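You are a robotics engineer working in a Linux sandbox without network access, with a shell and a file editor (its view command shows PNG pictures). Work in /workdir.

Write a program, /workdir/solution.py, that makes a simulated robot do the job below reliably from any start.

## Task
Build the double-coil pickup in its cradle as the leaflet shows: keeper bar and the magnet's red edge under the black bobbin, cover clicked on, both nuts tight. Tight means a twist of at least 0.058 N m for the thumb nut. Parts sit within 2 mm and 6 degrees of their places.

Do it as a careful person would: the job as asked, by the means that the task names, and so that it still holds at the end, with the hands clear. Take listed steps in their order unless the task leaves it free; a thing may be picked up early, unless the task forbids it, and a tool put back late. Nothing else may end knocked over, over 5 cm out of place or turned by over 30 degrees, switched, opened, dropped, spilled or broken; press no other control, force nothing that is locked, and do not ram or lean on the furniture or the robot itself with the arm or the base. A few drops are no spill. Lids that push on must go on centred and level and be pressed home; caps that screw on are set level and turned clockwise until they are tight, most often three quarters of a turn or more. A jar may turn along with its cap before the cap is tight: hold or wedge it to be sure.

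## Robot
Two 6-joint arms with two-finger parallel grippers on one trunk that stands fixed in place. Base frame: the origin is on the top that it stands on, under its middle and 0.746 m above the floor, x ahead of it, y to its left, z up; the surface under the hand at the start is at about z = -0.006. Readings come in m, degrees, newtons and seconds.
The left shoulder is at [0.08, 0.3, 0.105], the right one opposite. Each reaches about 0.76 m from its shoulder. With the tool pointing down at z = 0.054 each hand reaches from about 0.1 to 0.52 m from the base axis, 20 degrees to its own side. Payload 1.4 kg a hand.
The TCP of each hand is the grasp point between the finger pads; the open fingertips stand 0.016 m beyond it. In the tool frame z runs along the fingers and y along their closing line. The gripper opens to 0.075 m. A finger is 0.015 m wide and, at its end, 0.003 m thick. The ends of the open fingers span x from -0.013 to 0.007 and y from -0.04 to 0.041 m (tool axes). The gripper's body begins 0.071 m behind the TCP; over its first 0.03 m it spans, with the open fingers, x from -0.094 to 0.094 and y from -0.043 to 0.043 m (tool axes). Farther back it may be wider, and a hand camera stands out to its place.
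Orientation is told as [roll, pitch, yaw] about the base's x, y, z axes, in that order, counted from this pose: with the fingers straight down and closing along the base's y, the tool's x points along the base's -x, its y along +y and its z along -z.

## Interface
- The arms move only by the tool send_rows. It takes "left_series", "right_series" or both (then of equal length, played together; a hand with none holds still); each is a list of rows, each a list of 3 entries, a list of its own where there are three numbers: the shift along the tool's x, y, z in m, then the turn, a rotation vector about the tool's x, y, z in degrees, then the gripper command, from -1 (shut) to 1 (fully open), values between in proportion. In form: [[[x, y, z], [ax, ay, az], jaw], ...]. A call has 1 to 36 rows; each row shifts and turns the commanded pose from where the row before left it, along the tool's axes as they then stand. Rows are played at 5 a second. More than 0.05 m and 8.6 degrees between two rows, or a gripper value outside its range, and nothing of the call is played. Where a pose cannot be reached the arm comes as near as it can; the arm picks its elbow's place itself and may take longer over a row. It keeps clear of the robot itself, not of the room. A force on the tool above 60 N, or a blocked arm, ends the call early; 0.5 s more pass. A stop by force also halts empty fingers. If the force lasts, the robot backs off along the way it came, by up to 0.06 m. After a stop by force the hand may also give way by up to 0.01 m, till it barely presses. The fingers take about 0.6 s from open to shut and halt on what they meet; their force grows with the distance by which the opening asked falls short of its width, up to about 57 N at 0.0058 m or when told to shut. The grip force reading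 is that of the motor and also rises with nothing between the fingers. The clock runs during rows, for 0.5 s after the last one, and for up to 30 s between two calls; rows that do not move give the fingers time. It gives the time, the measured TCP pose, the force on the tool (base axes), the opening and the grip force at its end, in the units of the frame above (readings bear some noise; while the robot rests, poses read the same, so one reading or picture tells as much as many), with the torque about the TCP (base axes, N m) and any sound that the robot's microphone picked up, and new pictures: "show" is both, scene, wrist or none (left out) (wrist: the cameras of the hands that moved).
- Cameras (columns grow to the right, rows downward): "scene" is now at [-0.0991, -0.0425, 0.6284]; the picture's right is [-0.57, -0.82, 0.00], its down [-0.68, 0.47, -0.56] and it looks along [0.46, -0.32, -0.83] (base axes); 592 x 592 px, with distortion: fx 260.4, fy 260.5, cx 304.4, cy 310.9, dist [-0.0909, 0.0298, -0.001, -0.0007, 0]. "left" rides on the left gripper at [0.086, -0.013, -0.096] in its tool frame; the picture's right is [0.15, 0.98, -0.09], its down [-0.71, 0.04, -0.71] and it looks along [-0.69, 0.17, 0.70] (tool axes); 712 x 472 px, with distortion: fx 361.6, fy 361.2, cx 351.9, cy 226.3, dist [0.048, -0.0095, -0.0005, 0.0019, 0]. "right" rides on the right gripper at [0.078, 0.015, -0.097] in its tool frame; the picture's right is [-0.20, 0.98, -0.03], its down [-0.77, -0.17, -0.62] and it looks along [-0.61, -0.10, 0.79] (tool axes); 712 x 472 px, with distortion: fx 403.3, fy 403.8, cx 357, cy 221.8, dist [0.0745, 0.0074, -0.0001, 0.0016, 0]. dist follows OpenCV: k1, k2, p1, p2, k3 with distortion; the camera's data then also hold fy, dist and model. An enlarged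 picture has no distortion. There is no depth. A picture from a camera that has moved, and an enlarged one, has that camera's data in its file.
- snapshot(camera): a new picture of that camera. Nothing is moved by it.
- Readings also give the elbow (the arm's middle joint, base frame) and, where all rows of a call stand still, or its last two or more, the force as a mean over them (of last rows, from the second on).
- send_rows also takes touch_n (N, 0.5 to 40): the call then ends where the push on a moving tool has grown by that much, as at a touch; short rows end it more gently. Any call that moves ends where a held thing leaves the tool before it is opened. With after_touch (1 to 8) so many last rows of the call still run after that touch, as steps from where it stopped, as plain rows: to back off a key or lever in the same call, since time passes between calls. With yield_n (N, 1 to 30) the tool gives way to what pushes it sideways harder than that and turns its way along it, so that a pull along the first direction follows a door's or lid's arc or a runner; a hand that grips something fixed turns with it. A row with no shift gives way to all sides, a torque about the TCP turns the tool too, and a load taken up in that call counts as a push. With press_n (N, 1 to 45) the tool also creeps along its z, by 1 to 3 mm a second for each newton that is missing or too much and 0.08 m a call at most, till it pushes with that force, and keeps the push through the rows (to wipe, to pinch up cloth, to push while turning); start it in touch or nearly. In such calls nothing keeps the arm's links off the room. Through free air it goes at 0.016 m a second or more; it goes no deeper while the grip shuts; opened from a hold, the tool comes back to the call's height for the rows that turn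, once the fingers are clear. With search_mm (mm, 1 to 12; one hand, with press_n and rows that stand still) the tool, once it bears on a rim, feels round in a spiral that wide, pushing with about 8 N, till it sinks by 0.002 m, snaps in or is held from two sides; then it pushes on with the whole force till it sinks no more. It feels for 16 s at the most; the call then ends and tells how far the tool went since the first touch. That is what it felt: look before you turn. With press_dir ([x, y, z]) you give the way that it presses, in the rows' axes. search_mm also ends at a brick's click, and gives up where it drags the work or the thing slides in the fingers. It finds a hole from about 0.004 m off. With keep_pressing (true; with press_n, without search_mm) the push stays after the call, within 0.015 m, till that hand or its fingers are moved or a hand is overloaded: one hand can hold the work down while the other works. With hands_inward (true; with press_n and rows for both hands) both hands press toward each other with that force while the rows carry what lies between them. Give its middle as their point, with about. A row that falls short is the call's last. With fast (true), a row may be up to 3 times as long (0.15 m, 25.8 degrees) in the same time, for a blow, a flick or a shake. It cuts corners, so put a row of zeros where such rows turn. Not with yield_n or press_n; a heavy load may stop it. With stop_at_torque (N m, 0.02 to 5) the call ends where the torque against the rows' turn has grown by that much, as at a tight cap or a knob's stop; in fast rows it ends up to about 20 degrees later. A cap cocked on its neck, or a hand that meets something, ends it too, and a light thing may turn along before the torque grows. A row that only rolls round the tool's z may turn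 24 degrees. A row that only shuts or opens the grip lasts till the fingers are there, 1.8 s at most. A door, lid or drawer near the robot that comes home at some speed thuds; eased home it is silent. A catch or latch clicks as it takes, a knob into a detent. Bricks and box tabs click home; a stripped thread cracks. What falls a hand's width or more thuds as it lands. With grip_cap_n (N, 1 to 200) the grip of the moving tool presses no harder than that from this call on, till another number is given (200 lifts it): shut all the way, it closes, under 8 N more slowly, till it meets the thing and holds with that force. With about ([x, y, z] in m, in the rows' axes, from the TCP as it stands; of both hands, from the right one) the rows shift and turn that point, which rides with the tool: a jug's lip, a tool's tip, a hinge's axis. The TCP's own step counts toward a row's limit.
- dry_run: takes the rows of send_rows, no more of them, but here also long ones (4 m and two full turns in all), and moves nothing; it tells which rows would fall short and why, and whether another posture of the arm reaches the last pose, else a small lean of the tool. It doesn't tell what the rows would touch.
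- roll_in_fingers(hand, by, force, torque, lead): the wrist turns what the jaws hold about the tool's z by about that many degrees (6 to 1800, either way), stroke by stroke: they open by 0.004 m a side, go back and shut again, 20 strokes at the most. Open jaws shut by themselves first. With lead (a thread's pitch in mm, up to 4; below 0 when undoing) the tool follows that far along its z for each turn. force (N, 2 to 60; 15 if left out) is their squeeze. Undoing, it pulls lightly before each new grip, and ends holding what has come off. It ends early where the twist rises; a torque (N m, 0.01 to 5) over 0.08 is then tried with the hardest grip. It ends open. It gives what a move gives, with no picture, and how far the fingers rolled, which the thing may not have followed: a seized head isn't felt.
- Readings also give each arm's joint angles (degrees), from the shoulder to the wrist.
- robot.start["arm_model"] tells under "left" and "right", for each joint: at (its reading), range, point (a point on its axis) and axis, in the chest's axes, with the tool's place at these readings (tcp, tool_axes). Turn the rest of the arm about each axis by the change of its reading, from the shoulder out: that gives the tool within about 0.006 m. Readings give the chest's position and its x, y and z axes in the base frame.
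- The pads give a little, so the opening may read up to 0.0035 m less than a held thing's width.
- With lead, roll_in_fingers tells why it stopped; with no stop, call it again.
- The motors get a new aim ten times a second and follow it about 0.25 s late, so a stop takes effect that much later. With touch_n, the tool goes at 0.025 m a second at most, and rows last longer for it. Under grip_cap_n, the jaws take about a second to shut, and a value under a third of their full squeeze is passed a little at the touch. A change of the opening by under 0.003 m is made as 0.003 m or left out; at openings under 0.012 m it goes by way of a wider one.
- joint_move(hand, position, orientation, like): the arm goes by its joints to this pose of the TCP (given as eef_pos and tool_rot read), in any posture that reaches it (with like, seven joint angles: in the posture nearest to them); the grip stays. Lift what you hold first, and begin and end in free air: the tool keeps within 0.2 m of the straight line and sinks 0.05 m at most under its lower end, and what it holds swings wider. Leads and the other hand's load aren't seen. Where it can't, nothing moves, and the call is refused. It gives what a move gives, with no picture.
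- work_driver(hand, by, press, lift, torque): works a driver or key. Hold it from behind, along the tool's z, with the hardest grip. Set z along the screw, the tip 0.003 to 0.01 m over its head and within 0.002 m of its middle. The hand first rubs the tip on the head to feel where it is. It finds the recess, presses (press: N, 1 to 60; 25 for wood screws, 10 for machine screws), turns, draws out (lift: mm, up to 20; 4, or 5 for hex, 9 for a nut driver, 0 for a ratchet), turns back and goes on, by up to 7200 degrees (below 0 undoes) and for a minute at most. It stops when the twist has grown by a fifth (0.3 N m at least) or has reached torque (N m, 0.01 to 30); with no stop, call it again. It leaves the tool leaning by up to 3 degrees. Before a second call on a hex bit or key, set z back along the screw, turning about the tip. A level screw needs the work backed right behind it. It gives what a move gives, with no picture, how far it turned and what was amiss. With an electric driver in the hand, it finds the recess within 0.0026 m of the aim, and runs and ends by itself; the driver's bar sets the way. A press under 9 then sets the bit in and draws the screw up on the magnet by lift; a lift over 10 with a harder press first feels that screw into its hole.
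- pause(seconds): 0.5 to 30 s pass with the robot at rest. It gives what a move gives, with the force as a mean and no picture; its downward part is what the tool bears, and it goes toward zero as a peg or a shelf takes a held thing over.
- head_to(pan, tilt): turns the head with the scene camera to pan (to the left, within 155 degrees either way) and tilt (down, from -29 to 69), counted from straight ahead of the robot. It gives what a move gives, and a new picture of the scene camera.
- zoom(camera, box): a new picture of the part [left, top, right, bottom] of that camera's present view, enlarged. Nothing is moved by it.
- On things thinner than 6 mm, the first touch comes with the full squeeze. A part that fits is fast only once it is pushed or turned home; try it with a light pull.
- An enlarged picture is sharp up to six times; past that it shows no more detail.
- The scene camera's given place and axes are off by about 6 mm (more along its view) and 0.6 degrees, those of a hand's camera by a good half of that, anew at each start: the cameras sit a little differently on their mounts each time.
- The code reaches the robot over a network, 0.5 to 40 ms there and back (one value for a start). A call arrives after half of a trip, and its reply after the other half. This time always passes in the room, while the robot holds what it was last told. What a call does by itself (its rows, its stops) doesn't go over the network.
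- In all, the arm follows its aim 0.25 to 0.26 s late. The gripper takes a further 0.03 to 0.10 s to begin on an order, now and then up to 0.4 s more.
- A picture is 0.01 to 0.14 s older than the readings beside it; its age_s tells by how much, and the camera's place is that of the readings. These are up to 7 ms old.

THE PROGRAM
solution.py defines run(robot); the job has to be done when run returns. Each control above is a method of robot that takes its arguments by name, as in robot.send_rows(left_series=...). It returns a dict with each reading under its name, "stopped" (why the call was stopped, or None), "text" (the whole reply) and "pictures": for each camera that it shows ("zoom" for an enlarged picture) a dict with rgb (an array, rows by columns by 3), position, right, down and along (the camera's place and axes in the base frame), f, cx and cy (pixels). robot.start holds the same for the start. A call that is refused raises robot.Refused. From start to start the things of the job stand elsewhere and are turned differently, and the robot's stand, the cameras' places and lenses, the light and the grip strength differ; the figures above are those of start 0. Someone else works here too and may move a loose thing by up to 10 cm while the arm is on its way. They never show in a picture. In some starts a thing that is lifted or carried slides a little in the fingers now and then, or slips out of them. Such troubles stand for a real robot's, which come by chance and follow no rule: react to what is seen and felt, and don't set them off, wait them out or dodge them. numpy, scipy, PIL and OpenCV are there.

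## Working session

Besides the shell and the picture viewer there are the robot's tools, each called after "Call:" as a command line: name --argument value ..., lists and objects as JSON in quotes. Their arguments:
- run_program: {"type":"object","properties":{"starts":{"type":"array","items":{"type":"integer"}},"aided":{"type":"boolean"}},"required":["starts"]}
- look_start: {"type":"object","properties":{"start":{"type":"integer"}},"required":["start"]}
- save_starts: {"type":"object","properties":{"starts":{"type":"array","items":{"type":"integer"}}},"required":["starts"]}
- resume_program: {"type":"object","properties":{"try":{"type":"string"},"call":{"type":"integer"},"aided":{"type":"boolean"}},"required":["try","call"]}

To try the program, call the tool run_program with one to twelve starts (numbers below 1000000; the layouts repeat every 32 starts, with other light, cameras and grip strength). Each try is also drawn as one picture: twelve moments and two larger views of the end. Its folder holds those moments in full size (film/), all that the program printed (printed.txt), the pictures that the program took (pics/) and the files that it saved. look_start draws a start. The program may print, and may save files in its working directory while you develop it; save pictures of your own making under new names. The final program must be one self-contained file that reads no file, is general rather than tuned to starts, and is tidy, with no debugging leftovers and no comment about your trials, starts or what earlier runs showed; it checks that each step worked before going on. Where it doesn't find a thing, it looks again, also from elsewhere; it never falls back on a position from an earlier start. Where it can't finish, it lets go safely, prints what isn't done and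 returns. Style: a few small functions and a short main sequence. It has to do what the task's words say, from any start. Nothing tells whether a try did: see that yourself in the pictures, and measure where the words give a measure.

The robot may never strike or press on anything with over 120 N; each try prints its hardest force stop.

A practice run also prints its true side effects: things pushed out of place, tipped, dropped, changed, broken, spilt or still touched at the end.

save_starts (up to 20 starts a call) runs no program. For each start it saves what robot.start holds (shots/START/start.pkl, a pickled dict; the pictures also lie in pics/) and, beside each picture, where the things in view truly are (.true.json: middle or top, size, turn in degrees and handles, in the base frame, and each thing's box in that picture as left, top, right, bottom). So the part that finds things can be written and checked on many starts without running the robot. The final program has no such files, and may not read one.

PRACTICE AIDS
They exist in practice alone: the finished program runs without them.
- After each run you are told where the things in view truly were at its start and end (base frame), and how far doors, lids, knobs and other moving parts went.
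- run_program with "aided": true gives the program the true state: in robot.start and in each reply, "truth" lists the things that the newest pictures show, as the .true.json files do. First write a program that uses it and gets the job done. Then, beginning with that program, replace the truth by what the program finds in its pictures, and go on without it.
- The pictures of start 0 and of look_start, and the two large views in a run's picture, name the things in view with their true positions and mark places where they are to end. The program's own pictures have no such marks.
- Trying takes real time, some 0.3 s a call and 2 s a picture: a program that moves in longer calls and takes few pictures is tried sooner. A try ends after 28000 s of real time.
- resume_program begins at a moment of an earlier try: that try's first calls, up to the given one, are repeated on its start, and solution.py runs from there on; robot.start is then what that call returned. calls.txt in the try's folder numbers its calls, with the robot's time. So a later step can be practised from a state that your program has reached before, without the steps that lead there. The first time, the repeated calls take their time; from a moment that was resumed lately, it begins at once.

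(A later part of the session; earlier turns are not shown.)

```bash
cd /workdir && cat src/b_things.py src/c_vision.py
```

```text
# ---------------------------------------------------------------- the things, at their nominal size

# The cradle's frame: origin on its top, x along it to the robot's right, y away from the robot.
TABLE, BOARD, RESTS, FOOT, PLATE, PIN_TOP, SCREW_TOP = -24.0, -10.0, -3.0, 1.8, 8.8, 18.0, 29.2
PIN_X, PIN_Y, SCREW_X = 22.05, 9.33, 42.62
BOTH = (-1, 1)

CRADLE_PRISMS = (
    [Prism(124.5, 64.4, 2, -9, 0, bevel=1.15), Prism(70.65, 39.98, 0.3, 7.3, PLATE, rims=(1,)),
     Prism(95, 12.7, 0.3, 0, FOOT, rims=(1,))]
    + [rod(3, FOOT, SCREW_TOP, a * SCREW_X, rims=(1,), bevel=0.6) for a in BOTH]
    + [rod(2.3, PLATE, PIN_TOP, a * PIN_X, b * PIN_Y, rims=(1,), bevel=0.6) for a in BOTH for b in BOTH]
    + [Prism(12.7, 6.8, 0.2, 0, 4.2, a * 43.7, b * 10.5, rims=()) for a in BOTH for b in BOTH])
CRADLE = Shape(CRADLE_PRISMS)
WORK_BOARD = Shape([Prism(560, 200, 8, TABLE, BOARD, bevel=1.5)] + CRADLE_PRISMS, 4)

BAR = Shape([Prism(62, 5.5, 0.6, 0, 3.2, bevel=0.3)] + [spot(3.35, 3.2, a * PIN_X) for a in BOTH], 0.8)
MAGNET = Shape([Prism(60, 12.05, 0.2, 0, 3.2), Prism(60, 3.1, 0.01, 3.2, 3.2, y=4.48, rims=(1,))], 1)
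BOBBIN = Shape(
    [Prism(67.4, 17.8, 8.89, 0, 1.3), Prism(67.4, 17.8, 8.89, 9.7, 11), Prism(65.5, 16, 7.9, 1, 10, rims=())]
    + [spot(3.25, 11 * top, a * PIN_X, top=top) for a in BOTH for top in (0, 1)]
    + [spot(4.65, 11.45, 11 * k - 27.5) for k in range(6)], 1.2)
COVER = Shape([Prism(70.7, 40.05, 2.5, 0, 16.1, bevel=0.15)]
              + [Prism(62.05, 11.95, 5.96, 16.1, 16.1, y=a * 9.3, rims=(1,)) for a in BOTH])
RING = Shape([Prism(100, 50, 3.7, 0, 5, bevel=0.6), Prism(72.6, 42, 2.2, 5, 5, rims=(1,))]
             + [spot(4.25, 5, a * SCREW_X) for a in BOTH])
SLEEVE = Shape([rod(7.7, 0, 15, bevel=0.3), spot(3.7, 15), spot(3.7, 0, top=0)], 0.7)
NUT = Shape([rod(12, 3.4, 10, bevel=0.5), spot(3.5, 10), rod(8.5, 0, 3.4, rims=(0,)), spot(3.5, 0, top=0)], 0.7)


class Part:
    """A part, how it is held, and its way into the cradle: first touch, release and final heights."""

    def __init__(self, name, shape, size, hold, at, heights):
        self.name, self.shape, self.size, self.hold, self.at = name, shape, np.array(size), hold, at
        self.entry, self.release, self.seat = heights
        self.round = size[0] == size[1]


PARTS = [
    Part("keeper bar", BAR, (62, 5.5, 3.2), -0.5, (0, PIN_Y), (PIN_TOP, 11, PLATE)),
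    Part("maple spacer", BAR, (62, 5.5, 3.2), -0.5, (0, -PIN_Y), (PIN_TOP, 11, PLATE)),
    Part("magnet", MAGNET, (60, 12, 3.2), 0.8, (0, 0), (12, 11.4, PLATE)),
    Part("black bobbin", BOBBIN, (67.4, 17.8, 11), 4, (0, PIN_Y), (PIN_TOP, 13, 12)),
    Part("cream bobbin", BOBBIN, (67.4, 17.8, 11), 7.5, (0, -PIN_Y), (PIN_TOP, 16.2, 12)),
    Part("cover", COVER, (70.7, 40, 16.1), 7, (0, 0), (23, 13, PLATE)),
    Part("left sleeve", SLEEVE, (7.7, 7.7, 15), 7, (-SCREW_X, 0), (SCREW_TOP, 20, FOOT)),
    Part("right sleeve", SLEEVE, (7.7, 7.7, 15), 7, (SCREW_X, 0), (SCREW_TOP, 20, FOOT)),
    Part("mounting ring", RING, (100, 50, 5), 0, (0, 0), (SCREW_TOP, 18, 16.8)),
    Part("left nut", NUT, (12, 12, 10), 5, (-SCREW_X, 0), (SCREW_TOP, 27, 21.8)),
    Part("right nut", NUT, (12, 12, 10), 5, (SCREW_X, 0), (SCREW_TOP, 27, 21.8)),
]


# ---------------------------------------------------------------- pictures

def sample(image, pixels):
    flat = np.asarray(pixels, np.float32).reshape(-1, 2)
    padded = np.zeros((-(-len(flat) // 1024) * 1024, 2), np.float32)
    padded[:len(flat)] = flat
    values = cv2.remap(image, padded.reshape(-1, 1024, 2), None, cv2.INTER_LINEAR)
    return values.reshape(len(padded), -1)[:len(flat)].reshape(*np.shape(pixels)[:-1], -1)


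class View:
    """A picture without distortion, its camera's pose, and what is known to stand in its way."""

    def __init__(self, picture):
        self.focal = np.array([picture["f"], picture.get("fy", picture["f"])])
        self.centre = np.array([picture["cx"], picture["cy"]])
        self.rgb = np.ascontiguousarray(picture["rgb"])
        self.size = np.array(self.rgb.shape[1::-1])
        if picture.get("dist") is not None:
            K = np.array([[self.focal[0], 0, self.centre[0]], [0, self.focal[1], self.centre[1]], [0, 0, 1]])
            maps = cv2.initUndistortRectifyMap(K, np.array(picture["dist"]), None, K, self.size, cv2.CV_32FC1)
            self.rgb = cv2.remap(self.rgb, *maps, cv2.INTER_CUBIC, borderMode=cv2.BORDER_REPLICATE)
        axes = Rotation.from_matrix(np.c_[picture["right"], picture["down"], picture["along"]]).as_matrix()
        self.camera = pose(np.array(picture["position"]) * 1000, axes)
        self.blockers = []
        self.lab = cv2.cvtColor(cv2.GaussianBlur(self.rgb.astype(np.float32) / 255, (0, 0), 0.7), cv2.COLOR_RGB2Lab)
        gx, gy = (cv2.Scharr(self.lab, -1, dx, 1 - dx) / 32 for dx in (1, 0))
        xx, xy, yy = (np.sum(a * b, axis=2) for a, b in ((gx, gx), (gx, gy), (gy, gy)))
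        floor = 1.2 ** 2 + 0.5 * cv2.GaussianBlur(xx + yy, (0, 0), 2)
        self.fields = {0: np.dstack([xx - yy, 2 * xy]) / (xx + yy + floor)[..., None]}

    def field(self, blur):
        """Edge strength as a vector at twice the angle of the edge's normal, spread by a blur."""
        if blur not in self.fields:
            self.fields[blur] = cv2.GaussianBlur(self.fields[0], (0, 0), blur) * np.float32(np.hypot(1, 0.7 * blur))
        return self.fields[blur]

    def project(self, points):
        seen = carry(inv(self.camera), points)
        return seen[..., :2] / np.maximum(seen[..., 2:], 1) * self.focal + self.centre

    def sees(self, points):
        pixels = self.project(points)
        free = np.all((pixels > 4) & (pixels < self.size - 5), axis=-1)
        for shape, T, margin in self.blockers:
            back = inv(T)
            free &= ~shape.hides(carry(back, points), carry(back, self.camera[:3, 3]), margin)
        return free

    def edges(self, shape, T):
        points, directions = shape.edges(carry(inv(T), self.camera[:3, 3]))
        free = self.sees(carry(T, points))
        return points[free], directions[free]

    def trace(self, points, directions):
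        """Pixels and unit normals of edges given in the camera's reference frame."""
        pixels = self.project(points)
        along = self.project(points + 0.1 * directions) - pixels
        return pixels, along[..., ::-1] * [-1, 1] / (norm(along)[..., None] + 1e-9)

    def match(self, points, directions, blur):
        """How well each edge point lies on a like edge of the picture, from -1 to 1."""
        pixels, n = self.trace(points, directions)
        field = sample(self.field(blur), pixels)
        return field[..., 0] * (n[..., 0] ** 2 - n[..., 1] ** 2) + field[..., 1] * 2 * n[..., 0] * n[..., 1]

    def crossings(self, pixels, normals, reach):
        """Where the picture's edges cross each normal: distances and strengths."""
        steps = np.arange(-reach - 1, reach + 1.01, 0.5)
        line = pixels[:, None] + steps[:, None] * normals[:, None]
        beside = normals[:, None, ::-1] * [-1, 1]
        colours = np.mean([sample(self.lab, line + k * beside) for k in (-1.2, 0, 1.2)], axis=0)
        slope = norm(colours[:, 2:] - colours[:, :-2])
        before, here, after = slope[:, :-2], slope[:, 1:-1], slope[:, 2:]
        peak = (here > before) & (here >= after) & (here > 0.9)
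        where = steps[2:-2] + 0.25 * (after - before) / np.maximum(2 * here - before - after, 1e-6)
        return np.where(peak, where, 99), np.where(peak, here, 0)


def explore(view, shape, T, spread, rounds=(6, 4, 3, 2, 1.5, 1), tries=400):
    """The best pose near T, found by drawing poses from a cloud that shrinks onto the best ones."""
    random = np.random.default_rng(0)
    mean, cover = np.zeros(6), np.diag(np.square(spread, dtype=float))
    for blur in rounds:
        points, directions = view.edges(shape, T @ offset(mean))
        if len(points) < 8:
            break
        few = random.permutation(len(points))[:160]
        draws = np.vstack([mean, random.multivariate_normal(mean, cover, tries)])
        axes = T[:3, :3] @ Rotation.from_rotvec(draws[:, 3:], degrees=True).as_matrix()
        axes = axes.transpose(0, 2, 1)
        score = view.match(points[few] @ axes + carry(T, draws[:, None, :3]), directions[few] @ axes, blur).mean(1)
        best = draws[np.argsort(0.002 * np.sum((draws / spread) ** 2, 1) - score)[:tries // 20]]
        mean = best[:3].mean(0)
        cover = 0.1 * cover + (best - mean).T @ (best - mean) / len(best)
    return T @ offset(mean)


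class Fit:
    """A pose with the share of the model's visible edges that the picture bears out."""

    def __init__(self, T, share=0.0, count=0, doubt=np.full(6, np.inf)):
        self.T, self.share, self.count, self.doubt = T, share, count, doubt


def refine(view, shape, T, spread, expected=None, reaches=(4, 3, 2, 2)):
    """Least squares on the distances to the picture's edges, held to the expected pose by a spread."""
    expected = T if expected is None else expected
    stiffness = np.diag(1 / np.square(spread, dtype=float))
    for reach in reaches:
        points, directions = view.edges(shape, T)
        if len(points) < 8:
            return Fit(T)
        pixels, normals = view.trace(carry(T, points), directions @ T[:3, :3].T)
        where, strength = view.crossings(pixels, normals, reach)
        J = np.stack([np.sum((view.project(carry(T @ offset(step), points)) - pixels) * normals, 1) / 0.01
                      for step in np.eye(6) * 0.01], axis=1)
        away, step, rows = six_of(inv(expected) @ T), np.zeros(6), np.arange(len(points))
        for width in np.array([0.8, 0.5, 0.35, 0.3]) * reach:
            miss = where - (J @ step)[:, None]
            trust = strength / (strength + 3) / (1 + (miss / width) ** 2) ** 2
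            pick = trust.argmax(1)
            weighted = J.T * trust[rows, pick]
            step = np.linalg.solve(weighted @ J + stiffness, weighted @ where[rows, pick] - stiffness @ away)
        T = T @ offset(step)
    near = np.abs(miss[rows, pick]) < 0.9
    alike = view.match(carry(T, points), directions @ T[:3, :3].T, 0) > 0.15
    return Fit(T, np.mean(near & alike), len(points), np.sqrt(np.diag(np.linalg.inv(weighted @ J + stiffness))))


def frame(plain, camera, points, most):
    """The box of a camera's plain picture that holds the given points, enlarged `most` times at most."""
    size = np.array(plain["rgb"].shape[1::-1])
    seen = carry(inv(camera), points)
    rays = np.clip(seen[:, :2] / np.maximum(seen[:, 2:], 1), -1.3, 1.3)
    r2 = np.sum(rays ** 2, axis=1, keepdims=True)
    rays *= 1 + plain["dist"][0] * r2 + plain["dist"][1] * r2 ** 2
    pixels = np.clip(rays * plain["f"] + [plain["cx"], plain["cy"]], 0, size)
    half = size * np.clip(np.max(np.ptp(pixels, axis=0) / size), 1 / most, 1) / 2
    middle = np.clip((pixels.min(0) + pixels.max(0)) / 2, half, size - half)
    return [int(round(v)) for v in np.r_[middle - half, middle + half]]


def box(T, length, width, low=0.0, high=0.0):
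    return carry(T, [(a * length / 2, b * width / 2, z) for a in BOTH for b in BOTH for z in (low, high)])
```

```bash
cd /workdir && cat src/d_arm.py src/f_job.py e.py dbg.py dev.py build.py L
```

```text
# ---------------------------------------------------------------- the arms

JOINTS = [0, 1, 3, 4, 5, 6]
TOOL_DOWN = np.diag([-1.0, 1.0, -1.0])
HAND_IN_TOOL = pose((1, 0, 16), TOOL_DOWN)
WIDE_OPEN = 75.0


class Trouble(Exception):
    """A step did not work."""


class Arm:
    """One arm. `read` is the hand's pose by the motors, `aim` the commanded one, `hand` the true one."""

    def __init__(self, robot, side):
        self.robot, self.side = robot, side
        model, chest = robot.start["arm_model"][side], np.array(robot.start["chest position"])
        self.rest, self.limits, self.axes = (np.array(model[key])[JOINTS] for key in ("at", "range", "axis"))
        self.axes /= norm(self.axes)[:, None]
        self.pivots = (np.array(model["point"])[JOINTS] + chest) * 1000
        axes = Rotation.from_matrix(np.transpose(model["tool_axes"])).as_matrix()
        self.home = pose((model["tcp"] + chest) * 1000, axes) @ HAND_IN_TOOL
        self.errors, self.trim = np.zeros(16), np.zeros(6)
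        self.jaw = WIDE_OPEN
        self.note(robot.start)
        self.aim = self.read
        self.camera = inv(self.read) @ View(robot.start["pictures"][side]).camera

    def note(self, reply):
        self.reply = reply
        axes = Rotation.from_euler("xyz", reply[self.side + "_tool_rot"], degrees=True).as_matrix() @ TOOL_DOWN
        self.read = pose(np.array(reply[self.side + "_eef_pos"]) * 1000, axes) @ HAND_IN_TOOL
        self.angles = np.array(reply[self.side + "_joint angles"])[JOINTS]
        self.opening = reply[self.side + "_gripper_width"] * 1000

    def chain(self, angles):
        """The hand's pose, and a point and the direction of each joint's axis."""
        T, pivots, axes = np.eye(4), [], []
        for pivot, axis, angle in zip(self.pivots, self.axes, angles - self.rest):
            pivots.append(carry(T, pivot))
            axes.append(T[:3, :3] @ axis)
            R = cv2.Rodrigues(axis * np.radians(angle))[0]
            T = T @ pose(pivot - R @ pivot, R)
        return T @ self.home, np.array(pivots), np.array(axes)

    def truly(self, read, angles, errors):
        """Where the hand is, given the joints' offsets and sag and the hand's seat on the wrist."""
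        T, pivots, axes = self.chain(angles)
        weight = np.sum(np.cross((3 * pivots[5] + T[:3, 3]) / 4 - pivots, [0, 0, -1]) * axes, axis=1) / 300
        bent = self.chain(angles + errors[:6] + np.r_[0, errors[6:10], 0] * weight)[0]
        return bent @ inv(T) @ read @ offset(errors[10:])

    @property
    def hand(self):
        return moved(self.truly(self.read, self.angles, self.errors), self.trim)

    def bearing(self, T):
        return np.degrees(np.arctan2(*(T[:2, 3] - self.pivots[0, :2])[::-1]))

    def distance(self, T):
        return norm(T[:2, 3] - self.pivots[0, :2])

    def posture(self, T, margin=2.0):
        """Joint readings at which the hand is truly at T, or None if that is out of reach."""
        swing = self.bearing(T) - self.bearing(self.home)
        roll = wrap(yaw_of(T) - yaw_of(self.home) - swing)
        angles = np.array([self.rest[0] + swing * self.axes[0, 2], 10, 105, 65, 90,
                           self.rest[5] + roll * np.sign(self.axes[5, 2])])
        goal = T
        for step in range(14):
            at, pivots, axes = self.chain(angles)
            if step in (4, 6):
                goal = T @ inv(moved(self.truly(at, angles, self.errors), self.trim)) @ at
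            miss = gap(at, goal)
            if step > 6 and norm(miss) < 0.05:
                angles[5] = wrap(angles[5])
                inside = np.all((angles > self.limits[:, 0] + margin) & (angles < self.limits[:, 1] - margin))
                return angles if inside and angles[2] > 22 else None
            J = np.r_[np.radians(np.cross(axes, at[:3, 3] - pivots)).T, axes.T]
            change = np.linalg.solve(J.T @ J + 1e-4 * np.eye(6), J.T @ miss)
            angles = angles + change * min(1, 25 / np.abs(change).max(initial=1e-9))
        return None

    def within_reach(self, T):
        """Pose T, with the fingers leaning outward as far as the arm needs."""
        a = np.radians(self.bearing(T))
        for lean in range(0, 61, 4):
            leaning = moved(T, np.array([0, 0, 0, np.sin(a), -np.cos(a), 0]) * lean)
            if self.posture(leaning) is not None:
                return leaning
        raise Trouble("a place is out of reach")

    def rows_to(self, aims, stride=25.0, swing=7.0):
        rows, at = [], self.aim @ inv(HAND_IN_TOOL)
        for aim in aims:
            start, way = at, gap(at, aim @ inv(HAND_IN_TOOL))
            count = int(max(norm(way[:3]) / stride, norm(way[3:]) / swing)) + 1
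            for k in range(1, count + 1):
                step = six_of(inv(at) @ moved(start, way * k / count))
                rows.append([(step[:3] / 1000).tolist(), step[3:].tolist(), 2 * self.jaw / WIDE_OPEN - 1])
                at = at @ offset(step)
        return rows

    def play(self, aims, stride=25.0, **options):
        rows = self.rows_to(aims, stride)
        for first in range(0, len(rows), 36):
            self.note(self.robot.send_rows(**{self.side + "_series": rows[first:first + 36]}, **options))
            DBG.move(self, aims[-1])  #D
            if self.reply["stopped"]:
                self.aim = self.read
                raise Trouble(self.reply["stopped"])
        lag = gap(self.read, aims[-1])
        self.aim = self.read if "short" in self.reply["text"] or norm(lag[3:]) > 12 else aims[-1]

    def way_to(self, targets):
        """Commanded poses through the targets: by the joints, but level between their heights."""
        aims, angles, height = [], self.angles, self.aim[2, 3]
        for target in targets:
            goal = self.posture(target, margin=0.5)
            if goal is None:
                raise Trouble("a place is out of reach")
            end, count = self.chain(goal)[0], int(np.abs(goal - angles).max() / 6) + 1
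            for part in np.arange(1, count + 1) / count:
                aims.append(self.chain(angles + part * (goal - angles))[0])
                aims[-1][2, 3] = height + part * (end[2, 3] - height)
            angles, height = goal, end[2, 3]
        return aims

    def go(self, *targets, stride=25.0):
        aims = self.way_to(targets)
        self.play(aims + aims[-1:], stride)

    def nudge(self, six, stride=4.0):
        self.play([moved(self.aim, np.array(six, float))], stride)

    def settle(self, target, within=0.3, height=0.5, tries=12):
        """Creep on against the joints' friction until the hand is at the target."""
        for k in range(tries):
            miss = gap(self.hand, target)
            if norm(miss[:2]) < within and abs(miss[2]) < height and norm(miss[3:]) < 1.5 * within:
                DBG.log('settled', k, miss)  #D
                return True
            self.nudge(miss * 0.9)
        DBG.log('unsettled', miss)  #D
        return False

    def open_to(self, width):
        self.jaw = min(width, WIDE_OPEN)
        self.play([self.aim] * 2)

    def grip(self, force):
        self.jaw = 0.0
        self.play([self.aim] * 3, grip_cap_n=force)

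    def look(self, points, most=3.5):
        """A picture by the hand's camera, enlarged onto the given points."""
        plain = self.robot.start["pictures"][self.side]
        camera = self.hand @ self.camera
        view = View(self.robot.zoom(camera=self.side, box=frame(plain, camera, points, most))["pictures"]["zoom"])
        view.camera = camera
        view.blockers = [(Fingers(self.opening), self.hand, 0.8)]
        return view


# ---------------------------------------------------------------- the job

class Job:
    def __init__(self, robot):
        self.robot = robot
        self.right, self.left = Arm(robot, "right"), Arm(robot, "left")
        self.cradle = None
        self.seated = {}

    def spot(self, x=0.0, y=0.0, z=0.0):
        """A pose given at nominal size in the cradle's frame."""
        return self.cradle @ shift(*np.array([x, y, z]) * Shape.scale)

    def travel(self, arm, target, run_in=20.0):
        """Rise, cross over everything, and come in along the fingers."""
        clear = self.spot(z=SCREW_TOP)[2, 3] + 28
        ends = [arm.hand @ shift(z=10), target @ shift(z=run_in)]
        tops = [arm.within_reach(shift(z=max(0.0, clear - T[2, 3])) @ T) for T in ends]
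        arm.go(arm.within_reach(ends[0]), *tops, arm.within_reach(ends[1]))
        arm.go(target, stride=8)

    def learn_fingers(self, arm):
        view = arm.look(box(arm.hand, 24, 105, -3, 25))
        view.blockers, fingers = [], Fingers(arm.opening)
        T = explore(view, fingers, arm.hand, [4, 4, 4, 0.01, 0.01, 0.01], (16, 12, 8, 6, 4, 3, 2, 1.5, 1))
        fit = refine(view, fingers, T, [5, 5, 5, 0.1, 0.1, 0.1])
        DBG.log('fingers', fit.share, six_of(inv(arm.hand) @ fit.T)); DBG.pic('fingers', view, [(fingers, fit.T)])  #D
        arm.camera = inv(fit.T) @ view.camera

    def calibrate(self):
        arm, sights = self.right, []
        side = self.spot(z=PLATE) @ turn(z=180)
        ahead = shift(*side[:3, 3]) @ turn(z=arm.bearing(side))
        stops = [ahead @ shift(z=60), ahead @ turn(z=-70) @ shift(-15, 0, 45), ahead @ shift(50, 0, 70) @ turn(x=18),
                 ahead @ shift(-30, 0, 45) @ turn(x=-15, y=-15), side @ shift(-90, 0, 55), side @ shift(-10, 0, 35)]
        for k, stop in enumerate(stops):
            self.travel(arm, stop) if k == 0 else arm.go(arm.within_reach(stop))
            if k == 0:
                self.learn_fingers(arm)
            self.sight(sights, False)
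        arm.open_to(30)
        arm.go(self.spot(z=PLATE + 6) @ turn(z=180), stride=6)
        self.sight(sights, False)
        self.lower(arm, self.spot(z=PLATE - 6) @ turn(z=180))
        self.sight(sights, True)
        arm.camera = turn(*arm.errors[13:]) @ arm.camera
        arm.errors[13:] = 0
        arm.go(arm.hand @ shift(z=30))

    def sight(self, sights, touching):
        arm = self.right
        view = arm.look(box(self.cradle, 145, 85, -10, 20))
        loose = 1.0 if len(sights) < 3 else 0.5
        T = explore(view, CRADLE, self.cradle, loose * np.array([7, 7, 5, 2, 2, 3]), (16, 12, 8, 8, 6, 4, 3, 2, 1.5, 1))
        fit = refine(view, CRADLE, T, [10] * 6)
        DBG.pic('sight', view, [(CRADLE, fit.T)], '%.2f' % fit.share); DBG.keep('sight', view, guess=self.cradle)  #D
        seen = inv(view.camera) @ fit.T
        sights.append((arm.read, arm.angles, pose(seen[:3, 3] / Shape.scale, seen[:3, :3]), touching))
        doubt = np.r_[0.01, 2, 2, 2, 2, 3, 0.5, 0.5, 2, 1.5, 1, 1, 1, 0.25, 0.25, 0.25]

        def misfit(x):
            cradle, rows = self.cradle @ shift(*x[16:19]) @ turn(z=x[19]), [x[:16] / doubt, [(x[20] - 1) / 0.03]]
            for read, angles, seen, touch in sights:
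                in_hand = arm.camera @ pose(seen[:3, 3] * x[20], seen[:3, :3])
                rows.append(gap(cradle, arm.truly(read, angles, x[:16]) @ in_hand) / [0.5, 0.5, 0.3, 0.15, 0.15, 0.2])
                rows.append([touch * (inv(in_hand)[2, 3] - PLATE * x[20]) / 0.1])
            return np.concatenate(rows)

        result = least_squares(misfit, np.r_[arm.errors, 0, 0, 0, 0, Shape.scale], x_scale="jac", max_nfev=12)
        x = result.x
        arm.errors, Shape.scale = x[:16], x[20]
        self.cradle = self.cradle @ shift(*x[16:19]) @ turn(z=x[19])
        DBG.log('sight', fit.share, 'cost', result.cost, 'scale %.4f' % x[20], six_of(self.cradle), x[:16] if touching else '')  #D

    def lower(self, arm, target, push=2.5, step=1.0):
        """Sink to the target in small steps, steering sideways. False if something holds the hand up."""
        line = np.zeros(6)
        wound, most = 0.0, push + 3
        while True:
            miss = gap(arm.hand, target)
            if miss[2] > -0.3:
                return True
            before = arm.read[2, 3]
            line = np.r_[np.clip(0.7 * miss[:2], -0.6, 0.6), -min(step, 0.3 - miss[2]), np.clip(0.5 * miss[3:], -0.2, 0.2)]
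            arm.nudge(line)
            sunk = before - arm.read[2, 3]
            wound = max(0.0, wound - line[2] - sunk)
            if sunk > 0.6 * step:
                wound, most = 0.0, push
            if wound > most:
                return False

    def measure(self, arm, part, guess, spread):
        view = arm.look(box(guess, *part.size[:2] + 8 * spread[0], 0, part.size[2]), 5)
        T = explore(view, part.shape, guess, spread, (12, 8, 6, 4, 3, 2, 1.5, 1))
        fit = refine(view, part.shape, T, spread, guess)
        DBG.log('measure', part.name, fit.share, six_of(inv(guess) @ fit.T), 'z', (inv(self.cradle) @ fit.T)[2, 3] / Shape.scale); DBG.pic('measure', view, [(part.shape, fit.T)], '%.2f' % fit.share); DBG.keep('measure', view, guess=guess, part=part.name, fit=fit.T)  #D
        return fit.T

    def pick(self, part, guess):
        arm = self.right
        if part.round:
            guess = shift(*guess[:3, 3]) @ turn(z=yaw_of(self.cradle) + 180 * (arm.bearing(guess) > 0))
        elif part.name != "magnet" and abs(wrap(yaw_of(guess) - arm.bearing(guess))) > 90:
            guess = guess @ turn(z=180)
        grasp = shift(z=part.hold * Shape.scale)
        arm.trim = np.zeros(6)
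        arm.jaw = WIDE_OPEN
        self.travel(arm, guess @ shift(z=25) @ grasp)
        T = self.measure(arm, part, guess, np.array([4, 4, 2, 0.4, 0.4, 3]))
        arm.jaw = min(WIDE_OPEN, part.size[1] + 30)
        arm.go(T @ shift(z=8) @ grasp, stride=6)
        T = self.measure(arm, part, T, np.array([1.5, 1.5, 1.5, 0.3, 0.3, 1]))
        arm.jaw = min(WIDE_OPEN, part.size[1] + 10)
        arm.go(T @ shift(z=1) @ grasp, stride=4)
        arm.settle(T @ grasp, 0.5, 0.3)
        arm.grip(25)
        DBG.log('gripped', arm.opening, part.size[1] * Shape.scale, six_of(inv(arm.hand) @ T))  #D
        return inv(arm.hand) @ T

    def watch(self, part, held):
        """One picture tells where the hand is over the cradle, and how the part sits in the fingers."""
        arm = self.right
        view = arm.look(np.vstack([box(self.spot(), 130, 72), box(arm.hand @ held, *part.size[:2] + 4, 0, part.size[2])]))
        six = six_of(held)
        clamped = arm.hand @ offset(six * [1, 0, 1, 0, 1, 0])
        spread = np.array([1, 0.3, 0.7, 0.5, 1, 0.5])
        own = refine(view, part.shape, explore(view, part.shape, clamped, spread, (4, 3, 2, 1.5, 1)), spread / 2, clamped)
        held = inv(arm.hand) @ own.T
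        DBG.keep('watch', view, part=part.name, hand=arm.hand, clamped=clamped, cradle=self.cradle, seated={p.name: T for p, T in self.seated.items()})  #D
        view.blockers += [(part.shape, own.T, 0.8)] + [(p.shape, T, 0.8) for p, T in self.seated.items()]
        spread = np.array([1.2, 1.2, 0.6, 0.2, 0.2, 0.4])
        fit = refine(view, CRADLE, explore(view, CRADLE, self.cradle, spread, (4, 3, 2, 1.5, 1)), spread / 2, self.cradle)
        arm.trim = gap(arm.truly(arm.read, arm.angles, arm.errors), self.cradle @ inv(fit.T) @ arm.hand)
        DBG.log('watch', own.share, 'held', six_of(held), fit.share, fit.count, 'trim', arm.trim, 'off', six_of(inv(self.spot(*part.at) @ turn(z=180)) @ arm.hand @ held)); DBG.pic('watch', view, [(part.shape, own.T), (CRADLE, fit.T)])  #D
        return held

    def insert(self, part, held):
        arm = self.right
        place = lambda z: self.spot(*part.at, z) @ turn(z=180) @ inv(held)
        self.travel(arm, place(part.entry + 5))
        for k in range(4):
            held = self.watch(part, held)
            miss = gap(arm.hand, place(part.entry + 1.5))
            if norm(miss[:2]) < 0.3 and abs(miss[2]) < 1:
                break
            arm.settle(place(part.entry + 1.5), 0.25, 0.7)
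        sunk = self.lower(arm, place(part.release))
        DBG.log('SUNK', part.name, sunk)  #D
        held = self.watch(part, held)
        return held

    def release(self, part):
        arm = self.right
        arm.open_to(arm.opening + 8)
        arm.go(arm.hand @ shift(z=25), stride=8)
        arm.open_to(WIDE_OPEN)
        self.seated[part] = self.measure(arm, part, self.spot(*part.at, part.seat), np.array([1, 1, 1, 1, 1, 1]))


NAMES={'keeper bar':'steel keeper bar','magnet':'bar magnet','cover':'pickup cover','left sleeve':'height sleeve','right sleeve':'height sleeve','left nut':'thumb nut','right nut':'thumb nut'}
def run(robot):
    robot=DBG.start(robot);job=Job(robot);a=job.right
    def at(arm,az,r,z): return shift(*arm.pivots[0,:2])@turn(z=az)@shift(r,0,z)
    a.go(at(a,-100,280,110));robot.head_to(pan=-25,tilt=58);truth=dict(DBG.truth)
    a.go(at(a,10,280,120));robot.snapshot(camera='right');truth={**DBG.truth,**truth}
    def tp(t): return shift(t['centre'][0]*1000,t['centre'][1]*1000,t['foot_top_z'][0]*1000)@turn(z=t['yaw'])
    C=job.cradle=tp(truth['pickup base plate'][0])
    job.calibrate()
    for p in PARTS[:10]:
        t=truth[NAMES.get(p.name,p.name)][-1 if 'right' in p.name else 0]
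        g=job.cradle@inv(C)@tp(t)
        if p.name=='magnet': p.shape=Shape([Prism(60,12.05,.2,0,3.2)],1);globals()['M2']=p.shape;p.name='mag'
        held=job.pick(p,g);job.insert(p,held)
        pickle.dump(dict(cradle=job.cradle,scale=Shape.scale,errors=a.errors,trim=a.trim,camera=a.camera,aim=a.aim),open('state%d.pkl'%DBG.calls,'wb'))
        if 'nut' not in p.name: job.release(p)
import pickle,time,os
class DBG:
    f=None;n=0;t0=time.time();on=False;truth={};robot=None;t=0
    @classmethod
    def start(c,robot):
        c.on=True;c.f=open('log.txt','w',buffering=1);c.m=open('moves.txt','w',buffering=1);os.makedirs('dbg',exist_ok=True);c.robot=robot;c.calls=0
        np.set_printoptions(suppress=True,linewidth=200,precision=2)
        c.see(robot.start)
        class Wrap:
            start=robot.start;Refused=robot.Refused
            def __getattr__(s,k):
                def call(**kw):
                    d=getattr(robot,k)(**kw);c.calls+=1;c.see(d);c.t=d.get('t',c.t)
                    x=[l for l in d['text'].split('\n') if not l.startswith(('t:','left_','right_','chest','head','right joints','left joints')) and 'times; it has' not in l]
                    if x and k!='dry_run':c.log('TEXT',k,' | '.join(x)[:400])
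                    return d
                return call
        return Wrap()
    @classmethod
    def see(c,d):
        new={}
        for t in d.get('truth') or []:new.setdefault(t['name'],[]).append(t)
        c.truth.update(new)
    @classmethod
    def log(c,*a):
        if c.on:print(f'[{c.calls} {c.t:.0f}s]',*[round(float(x),2) if isinstance(x,(float,np.floating)) else x for x in a],file=c.f)
    @classmethod
    def move(c,arm,aim):
        if c.on:print(c.calls,arm.side[0],'hand',six_of(arm.hand).round(1),'lag',gap(aim,arm.read).round(1),'F',arm.reply[arm.side+'_contact_force'],'w',round(arm.opening,1),arm.reply[arm.side+'_finger_force'],file=c.m)
    @classmethod
    def pic(c,tag,view,items,text=''):
        if not c.on:return
        c.n+=1;im=view.rgb.copy()
        for shape,T in items:
            b=view.blockers;view.blockers=[x for x in b if not (x[0] is shape and norm(x[1][:3,3]-T[:3,3])<3)];P,D=view.edges(shape,T);view.blockers=b
            if not len(P):continue
            m=view.match(carry(T,P),D@T[:3,:3].T,0)
            for p,g in zip(view.project(carry(T,P)),m):cv2.circle(im,(int(round(p[0]*16)),int(round(p[1]*16))),10,(0,255,0) if g>.15 else (255,0,255),-1,cv2.LINE_AA,4)
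        t=f'{c.calls} {tag} {text}';cv2.putText(im,t,(3,16),0,.6,(0,0,0),3);cv2.putText(im,t,(3,16),0,.6,(255,255,0),1)
        cv2.imwrite(f'dbg/{c.calls:04d}_{tag.replace(" ","_")}.jpg',im[...,::-1])
    @classmethod
    def keep(c,tag,view,**kw):
        if c.on:pickle.dump(dict(png=cv2.imencode('.png',view.rgb)[1],focal=view.focal,centre=view.centre,camera=view.camera,scale=Shape.scale,truth=c.truth,
            blockers=[(c.name(s),T,m) for s,T,m in view.blockers],**kw),open(f'dbg/{c.calls:04d}_{tag.replace(" ","_")}.pkl','wb'))
    @classmethod
    def name(c,s):
        return s.half*2 if isinstance(s,Fingers) else [k for k,v in globals().items() if v is s][0]
import glob,pickle,time,sys,json
for _f in sorted(glob.glob('/workdir/src/*.py')):
    exec(compile(open(_f).read(),_f,'exec'))
exec(open('/workdir/dbg.py').read())
from mont import mont
np.set_printoptions(suppress=True,linewidth=200,precision=2)
def draw(view,items,scale=1,crop=None):
    im=cv2.resize(view.rgb,None,fx=scale,fy=scale,interpolation=cv2.INTER_CUBIC)
    allp=[]
    for k,(shape,T) in enumerate(items):
        P,D=view.edges(shape,T)
        if not len(P): continue
        m=view.match(carry(T,P),D@T[:3,:3].T,0)
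        px=(view.project(carry(T,P))+.5)*scale-.5;allp.append(px)
        for p,g in zip(px,m):
            cv2.circle(im,(int(round(p[0]*16)),int(round(p[1]*16))),12,(0,255,0) if g>.15 else (255,0,255),-1,cv2.LINE_AA,4)
    if crop and allp:
        a=np.vstack(allp);c=((a.min(0)+a.max(0))/2).astype(int);w,h=crop
        x=int(np.clip(c[0]-w//2,0,max(0,im.shape[1]-w)));y=int(np.clip(c[1]-h//2,0,max(0,im.shape[0]-h)))
        im=im[y:y+h,x:x+w]
    return np.ascontiguousarray(im)
def label(im,t):
    im=np.ascontiguousarray(im);cv2.putText(im,t,(3,14),0,.5,(0,0,0),3);cv2.putText(im,t,(3,14),0,.5,(255,255,0),1);return im
def bundle(make,par,free,views,Ts,its=6,reach=3,verbose=True):
    """fit model parameters and one pose per view"""
    from scipy.spatial import cKDTree
    for it in range(its):
        sh=make(par);shs=[]
        for k in free:
            q=dict(par);q[k]+=0.002;shs.append(make(q))
        H=np.eye(len(free))*.3;g=np.zeros(len(free));keep=[];res=[]
        for i,v in enumerate(views):
            Ts[i]=T=refine(v,sh,Ts[i],[30]*6,reaches=(reach,)).T
            eye=carry(inv(T),v.camera[:3,3]);P,D=v.edges(sh,T)
            px,n=v.trace(carry(T,P),D@T[:3,:3].T)
            where,st=v.crossings(px,n,reach);tr=st/(st+3)/(1+(where/(.5*reach))**2)**2;pk=tr.argmax(1);r=where[np.arange(len(P)),pk];w=tr.max(1)
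            J=np.stack([np.sum((v.project(carry(T@offset(s),P))-px)*n,1)/.01 for s in np.eye(6)*.01],1)
            Jp=[]
            for s2 in shs:
                P2,_=s2.edges(eye);d,j=cKDTree(P2).query(P)
                Jp.append(np.clip(np.where(d<1,np.sum((v.project(carry(T,P2[j]))-px)*n,1)/.002,0),-30,30))
            Jp=np.array(Jp).T
            A=(J.T*w)@J+np.eye(6)*1e-3;B=(J.T*w)@Jp
            H+=(Jp.T*w)@Jp-B.T@np.linalg.solve(A,B);g+=(Jp.T*w)@r-B.T@np.linalg.solve(A,(J.T*w)@r)
            keep.append((A,B,(J.T*w)@r));res.append(np.mean(np.abs(r)<.7))
        dx=np.linalg.solve(H,g)
        for k,d in zip(free,dx):par[k]+=d
        for i,(A,B,b) in enumerate(keep):Ts[i]=Ts[i]@offset(np.linalg.solve(A,b-B@dx))
    if verbose: print({k:round(float(v),2) for k,v in par.items()},np.round(res,2))
    return par,Ts

def load(f):
    d=pickle.load(open(f,'rb'));C=d['camera'];Shape.scale=d['scale']
    v=View(dict(rgb=cv2.imdecode(d['png'],1),f=d['focal'][0],fy=d['focal'][1],cx=d['centre'][0],cy=d['centre'][1],right=C[:3,0],down=C[:3,1],along=C[:3,2],position=C[:3,3]/1000))
    v.blockers=[(globals()[s] if isinstance(s,str) else Fingers(s),T,m) for s,T,m in d['blockers']]
    return v,d
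import sys,glob
src=''.join(open(f).read() for f in sorted(glob.glob('/workdir/src/*.py')))
if sys.argv[1]=='final':
    src=''.join(l for l in src.splitlines(True) if not l.rstrip().endswith('#D')).rstrip()+'\n'
else:
    src+=open('/workdir/dbg.py').read()+''.join(open(f).read() for f in sys.argv[2:])
compile(src,'solution.py','exec');open('/workdir/solution.py','w').write(src);print(len(src.splitlines()),'lines')
#!/bin/bash
# L start [grep pattern] : newest log of that start
R=$(ls -d /workdir/runs/*_start$1 | tail -1); grep -E "${2:-.}" $R/log.txt | sed 's/  */ /g; s/\[ /[/g; s/ \]/]/g' | cut -c1-${3:-220}
```

```bash
cd /workdir && ./L 23 . 200 | tail -70; tail -45 runs/010_start23/moves.txt | sed 's/  */ /g'; ls runs/010_start23 runs/010_start23/dbg | head -100
```

```text
[5 18s] TEXT snapshot taken
[8 22s] fingers 0.83 [5.18 -2.53 0.45 -0.07 -0.02 0.04]
[9 22s] sight 0.9 cost 0.03 scale 1.0000 [257.51 -326.38 14.01 -0. -0. -95.87] 
[11 25s] sight 0.89 cost 2.72 scale 1.0050 [259.15 -323.67 14.72 -0. -0. -98.26] 
[13 29s] sight 0.92 cost 4.58 scale 0.9930 [258.68 -322.91 15.19 -0. -0. -99.65] 
[15 31s] sight 0.88 cost 5.43 scale 0.9972 [257.57 -323.15 14.45 -0. -0. -99.12] 
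[17 36s] sight 0.9 cost 6.34 scale 1.0003 [257.23 -323.46 14.92 -0. -0. -98.89] 
[19 38s] sight 0.88 cost 10.21 scale 1.0017 [256.83 -323.45 11.38 -0. -0. -98.93] 
[22 42s] sight 0.86 cost 12.7 scale 1.0022 [256.89 -323.63 13.12 -0. -0. -98.91] 
[31 48s] sight 0.84 cost 19.82 scale 0.9898 [255.57 -324.05 12.17 -0. -0. -98.71] [-0. -1.13 1.61 -0.74 0.48 2.83 0.7 0.11 1.32 -0.69 1.69 -0.22 0.15 0.2 0.55 -0.03]
[35 53s] measure keeper bar 0.8 [0.64 -0.58 1.3 -0.1 -0.15 -0.03] z -1.72
[37 54s] measure keeper bar 0.85 [-0.73 0.41 -0.29 -0.07 -0.03 -0.07] z -2.02
[50 64s] unsettled [-0.34 0.13 0.86 -0.05 -0.19 -0.07]
[51 66s] gripped 4.4 5.44 [-0.05 0.58 1.16 0.01 -0.08 0.13]
[54 70s] watch 0.88 held [0.01 0.06 1.09 0.04 -0.1 -0.02] 0.81 487 trim [-0.04 0.46 0.27 -0.11 -0.05 -0.02] off [0.07 -2.26 26.64 -0.46 0.32 -0.27]
[66 79s] unsettled [0.24 -0.36 -0.51 0.15 0.14 -0.13]
[67 79s] watch 0.89 held [0.04 0.09 0.98 0.04 -0.08 0.03] 0.78 470 trim [0.19 0.42 0.22 -0.13 0.1 0.13] off [-0.05 -0.4 19.64 -0.12 0.2 0.03]
[68 80s] settled 1 [-0.13 -0.2 -0.06 0.09 -0.11 -0.23]
[69 80s] watch 0.88 held [0.1 0.09 0.89 0.04 -0.06 0.03] 0.82 469 trim [0.5 0.1 0.18 -0.2 0.16 -0.] off [0.01 -0.46 19.23 0.14 0.2 0.1]
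[81 89s] unsettled [0.25 -0.16 -0.28 -0.1 0.15 -0.29]
[82 89s] watch 0.89 held [0.16 0.07 0.84 0.04 -0.05 -0.02] 0.85 464 trim [0.43 -0. 0.5 -0.24 0.22 0.04] off [0.5 1.23 18.61 0.51 0.07 0.08]
[84 90s] settled 2 [0.1 -0.19 0.3 -0.08 -0.3 0.02]
[96 99s] SUNK keeper bar True
[97 99s] watch 0.69 held [0.19 0.01 0.8 0.02 -0.04 0.03] 0.83 501 trim [0.57 -0.36 0.4 -0.27 0.29 -0.01] off [-0.32 -0.34 10.44 0.15 0.11 -0.01]
[101 103s] measure keeper bar 0.89 [0.68 0.88 0.05 -1.57 0.25 0.08] z 8.85
[104 107s] measure maple spacer 0.76 [-0.39 -0.19 1.73 -0.03 -0.16 -0.47] z -1.28
[106 109s] measure maple spacer 0.84 [-0.83 -0.26 -0.2 -0.11 -0.17 -0.32] z -1.48
[111 113s] settled 4 [0.08 -0.22 -0.13 -0.03 0.05 -0.07]
[112 114s] gripped 4.4 5.44 [-0.7 -0. 0.47 0.05 0.03 -0.17]
[115 119s] watch 0.88 held [0.19 0.2 0.46 -0.07 0.02 -0.24] 0.87 438 trim [0.48 -0.2 0.75 -0.03 -0.01 0.02] off [0.9 -2.03 26.17 -0.48 0.47 0.25]
[127 128s] unsettled [0.31 0.28 -0.26 -0.11 -0.03 0.05]
[128 128s] watch 0.95 held [0.33 0.15 0.31 -0.07 -0.18 -0.22] 0.73 451 trim [0.02 -1.26 1.03 -0.09 0.02 0.08] off [-0.49 0.23 19.57 0.06 -0.15 0.23]
[134 132s] settled 6 [-0.11 0.11 -0.18 -0.04 0.05 -0.23]
[135 132s] watch 0.92 held [0.43 0.14 0.19 -0.06 -0.36 -0.23] 0.76 444 trim [0.11 -1.13 1.3 -0.16 0.03 0.08] off [0.15 -0.2 19.63 -0.03 -0.16 0.22]
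[141 136s] SUNK maple spacer False
[142 136s] watch 0.9 held [0.54 0.12 0.11 -0.06 -0.54 -0.23] 0.77 444 trim [0.18 -0.7 0.89 -0.13 0.15 0.03] off [0.6 -0.7 18.73 -0.13 -0.16 -0.13]
[146 141s] measure maple spacer 0.3 [-0.92 1.03 0.42 -0.1 -0.23 -0.46] z 9.22
[149 145s] measure mag 0.77 [-0.66 -0.68 0.92 -0.22 -0.19 -0.3] z -2.1
[151 147s] measure mag 0.85 [0.36 -0.14 -0.04 -0.11 -0.27 0.08] z -2.14
[158 153s] settled 6 [0.28 0.16 -0.01 0. -0.19 0.21]
[159 154s] TEXT send_rows stopped in row 2 (right hand): the held thing left the tool; the commanded pose is now the measured one
108 r hand [ 221.6 -188.5 11.4 0.1 -0.5 94.5] lag [ 2. -0.2 3. -0.1 -0.3 0.2] F [2.0, 0.7, 1.5] w 16.0 0.1
109 r hand [ 219.7 -189.6 9.5 0.1 -0.3 94.3] lag [ 1.1 -1.4 2.1 -0.2 -0.2 -0. ] F [-0.6, 0.3, 1.8] w 16.0 0.1
110 r hand [ 219.7 -189.1 9.3 0.1 -0.3 94.4] lag [ 0.5 -2. 1.2 -0.2 -0.2 -0.1] F [-2.5, -3.7, -1.2] w 16.0 0.0
111 r hand [ 220.3 -188.2 10.3 0.2 -0.4 94.6] lag [ 0.5 -1.7 1.5 -0.2 -0.3 -0.1] F [-1.5, -1.9, -1.4] w 16.0 0.1
112 r hand [ 220.4 -187.7 10.2 0.2 -0.4 94.7] lag [ 0.5 -1.2 1.4 -0.2 -0.3 0. ] F [0.1, -1.9, 0.6] w 4.4 26.8
113 r hand [ 246.6 -321.1 56.3 -0.6 0.1 81.7] lag [ 0.1 1. 1.8 -0.5 -0.2 0.2] F [0.6, 1.1, 1.4] w 4.4 26.8
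114 r hand [ 248.3 -322.1 37.1 -0.6 0.1 81.8] lag [ 1.7 -0.1 2.7 -0.5 -0.3 0.3] F [1.9, 1.3, 2.7] w 4.4 26.7
116 r hand [ 246.6 -322.5 33.4 -0. 0.1 81.4] lag [ 1.5 0.2 4.4 -0.5 -0.3 0.1] F [-1.6, 0.9, 0.6] w 4.4 27.1
117 r hand [ 246.7 -323.9 30.6 0.5 -0.2 81.3] lag [ 1.8 -1. 3.7 -0.1 -0.2 -0.1] F [-0.3, 0.1, 0.6] w 4.4 26.5
118 r hand [ 246. -323.1 29.9 0.5 -0. 81.6] lag [ 1.2 -1.1 2.6 0.2 0. -0. ] F [0.9, 0.2, 0.0] w 4.4 26.6
119 r hand [ 246.1 -323. 30.1 -0.1 0.1 81.6] lag [ 0.7 -1.1 1.7 -0. -0. 0. ] F [-0.7, -0.3, 0.2] w 4.4 26.7
120 r hand [ 245.9 -322.1 30.1 -0. 0.2 81.6] lag [ 0. -0.3 0.9 -0.2 0. 0.1] F [-0.5, -1.2, 0.0] w 4.4 26.9
121 r hand [ 245.8 -322.9 30.2 0.2 0.1 81.6] lag [-0.7 -0.5 0.1 -0.2 0.2 0.1] F [-0.2, 0.3, -1.7] w 4.4 27.3
122 r hand [ 247.3 -322.4 31.4 -0. -0.1 81.7] lag [ 0.1 0. 0.7 -0.2 -0. 0.2] F [-0.9, -0.9, -1.1] w 4.4 26.8
123 r hand [ 247.4 -323.2 31.1 -0. -0.1 81.6] lag [ 0.7 -0.4 0.8 -0.2 -0.2 0.3] F [-1.0, 0.5, 0.4] w 4.4 26.6
124 r hand [ 247.3 -322.7 31.2 -0. -0.1 81.7] lag [ 1.4 -0.1 1. -0.2 -0.3 0.4] F [0.2, 0.3, -0.6] w 4.4 26.8
125 r hand [ 246.2 -323.1 31.4 0.2 -0. 81.5] lag [ 0.9 -0.4 1.3 -0.1 -0.2 0.4] F [-1.3, 0.1, -0.8] w 4.4 26.8
126 r hand [ 246.3 -323.2 31.3 0.2 -0. 81.5] lag [ 0.6 -0.7 1.5 0. -0.2 0.3] F [-0.3, 0.4, -0.4] w 4.4 26.6
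127 r hand [ 246.7 -322.4 31.2 0.1 0.1 81.7] lag [ 0.7 -0.2 1.7 0. -0.2 0.5] F [-0.3, -0.7, 2.7] w 4.4 27.0
129 r hand [ 245.5 -322.7 30.8 0. 0.5 81.3] lag [-0.3 0.1 1.2 -0.1 0.1 0.2] F [-0.7, -2.0, 1.0] w 4.4 26.1
130 r hand [ 246.1 -323.7 30.8 -0.1 0.3 81.3] lag [-0.6 -0.6 0.8 -0.1 0.1 -0.1] F [1.5, 0.7, -0.3] w 4.4 26.9
131 r hand [ 246.2 -323. 31.1 -0.1 0.3 81.5] lag [-0.8 -0.5 0.8 -0.2 0.2 -0.1] F [0.3, -1.3, -3.2] w 4.4 26.5
132 r hand [ 246.3 -323.4 31. -0.1 0.3 81.4] lag [-1. -1. 0.6 -0.2 0.2 -0.3] F [0.8, 0.3, -0.4] w 4.4 26.1
133 r hand [ 246.1 -323.6 31. 0.1 0.3 81.8] lag [-1.4 -1.5 0.4 -0.2 0.3 0. ] F [-0.1, 0.8, -1.6] w 4.4 26.4
134 r hand [ 246.7 -323.1 31.3 -0.1 0.1 81.8] lag [-1.3 -1.5 0.6 -0.1 0.3 0.2] F [0.8, 0.1, 0.2] w 4.4 26.8
136 r hand [ 247.2 -322.7 31.6 -0.2 0.1 81.7] lag [-0.7 -1.1 1.6 -0.1 0.1 0.3] F [0.0, -0.4, 0.2] w 4.4 26.8
137 r hand [ 247.3 -322.6 31.5 -0.6 0.2 81.3] lag [-0.1 -0.8 2.5 -0.3 -0.1 0. ] F [0.8, -0.6, 0.2] w 4.4 26.9
138 r hand [ 247.2 -322.9 31.4 -0.6 0.2 81.3] lag [ 0.4 -0.7 3.4 -0.4 -0.3 -0.1] F [0.9, -0.1, 2.0] w 4.4 26.8
139 r hand [ 247.2 -323.4 31.2 -0.4 0.2 81.4] lag [ 0.9 -1. 4.2 -0.4 -0.4 -0. ] F [-1.5, 0.4, 2.4] w 4.4 27.0
140 r hand [ 247.2 -323.1 31.2 -0.4 0.2 81.4] lag [ 1.3 -0.9 5.2 -0.4 -0.5 -0.1] F [0.8, -0.1, 3.3] w 4.4 26.7
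141 r hand [ 247.2 -323.1 31.2 -0.4 0.2 81.4] lag [ 1.8 -1. 6.2 -0.4 -0.6 -0.1] F [0.5, 0.9, 4.6] w 4.4 27.4
143 r hand [ 247.4 -322.8 30.1 -0.3 0.4 81.3] lag [ 2. -1.1 5.5 -0.5 -0.5 -0.2] F [0.8, 0.7, 2.4] w 12.3 0.1
144 r hand [ 247.2 -322.9 56.2 -0.1 0.8 81.4] lag [-0.3 -0.3 1. -0.1 0.4 0.1] F [-1.2, -0.5, -1.0] w 12.3 0.1
145 r hand [ 246.9 -323.1 57.6 -0.4 0.5 81.3] lag [-0.6 -0.5 2.5 -0.1 0. 0. ] F [0.1, -0.7, -0.6] w 74.5 0.1
147 r hand [ 328.9 -203.8 58.2 -0.1 -0.3 83.4] lag [ 0.8 1.9 3.3 0.1 -0.3 0.1] F [0.3, 0.3, 1.0] w 74.5 0.0
148 r hand [ 329.1 -204.4 38.5 -0.2 -0.2 83.3] lag [ 1.1 1.2 3.6 0. -0.3 -0. ] F [0.0, 0.5, 0.7] w 74.5 0.1
150 r hand [ 329. -205.4 20.8 -0.2 -0.4 83.3] lag [ 0.4 1.1 2. -0.1 -0.1 0.3] F [5.3, 1.6, 1.1] w 44.5 0.1
152 r hand [ 329.6 -204.8 15.1 -0.3 -0.9 83.3] lag [ 0.8 1.3 3.3 -0. -0.4 0.2] F [2.0, 1.1, -0.5] w 22.4 0.2
153 r hand [ 329.8 -206.3 12.1 -0.1 -0.9 83.2] lag [ 1.9 1. 4.1 0. -0.7 0.2] F [1.0, 1.9, 1.8] w 22.4 0.1
154 r hand [ 329. -206.9 9.7 0.1 -0.5 83.2] lag [ 2. 0.2 2.7 -0.1 -0.5 0.3] F [-0.1, 0.0, 1.4] w 22.4 0.1
155 r hand [ 328.4 -206.8 9.6 0.3 -0.4 83. ] lag [ 1.6 -0.5 1.5 -0.1 -0.2 0.2] F [-3.2, -1.1, -0.5] w 22.4 0.0
156 r hand [ 328.5 -206.4 9.9 0.2 -0.5 83.2] lag [ 1.5 -0.8 0.7 -0.1 -0.1 0.3] F [-1.1, -0.4, -0.7] w 22.4 0.1
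157 r hand [ 327.7 -206.9 10.3 0.3 -0.2 83.2] lag [ 0.4 -1.5 0.2 -0.2 0.3 0.4] F [-0.2, -1.1, -0.5] w 22.4 0.2
158 r hand [ 328.5 -206.2 10.9 0.2 -0.5 82.9] lag [ 0.2 -1.6 0.3 -0.2 0.5 0.1] F [0.8, 0.4, -0.7] w 22.4 0.0
159 r hand [ 329.9 -206.2 13.9 -0.2 -1. 82.9] lag [ 1.6 -1.6 3.4 -0.1 -0.1 0.1] F [-2.3, 0.0, -0.1] w 0.0 2.0
runs/010_start23:
calls.txt
dbg
film
film.png
log.txt
moves.txt
pics
printed.txt
solution.py
state142.pkl
state97.pkl

runs/010_start23/dbg:
0008_fingers.jpg
0009_sight.jpg
0009_sight.pkl
0011_sight.jpg
0011_sight.pkl
0013_sight.jpg
0013_sight.pkl
0015_sight.jpg
0015_sight.pkl
0017_sight.jpg
0017_sight.pkl
0019_sight.jpg
0019_sight.pkl
0022_sight.jpg
0022_sight.pkl
0031_sight.jpg
0031_sight.pkl
0035_measure.jpg
0035_measure.pkl
0037_measure.jpg
0037_measure.pkl
0054_watch.jpg
0054_watch.pkl
0067_watch.jpg
0067_watch.pkl
0069_watch.jpg
0069_watch.pkl
0082_watch.jpg
0082_watch.pkl
0097_watch.jpg
0097_watch.pkl
0101_measure.jpg
0101_measure.pkl
0104_measure.jpg
0104_measure.pkl
0106_measure.jpg
0106_measure.pkl
0115_watch.jpg
0115_watch.pkl
0128_watch.jpg
0128_watch.pkl
0135_watch.jpg
0135_watch.pkl
0142_watch.jpg
0142_watch.pkl
0146_measure.jpg
0146_measure.pkl
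0149_measure.jpg
0149_measure.pkl
0151_measure.jpg
0151_measure.pkl
```

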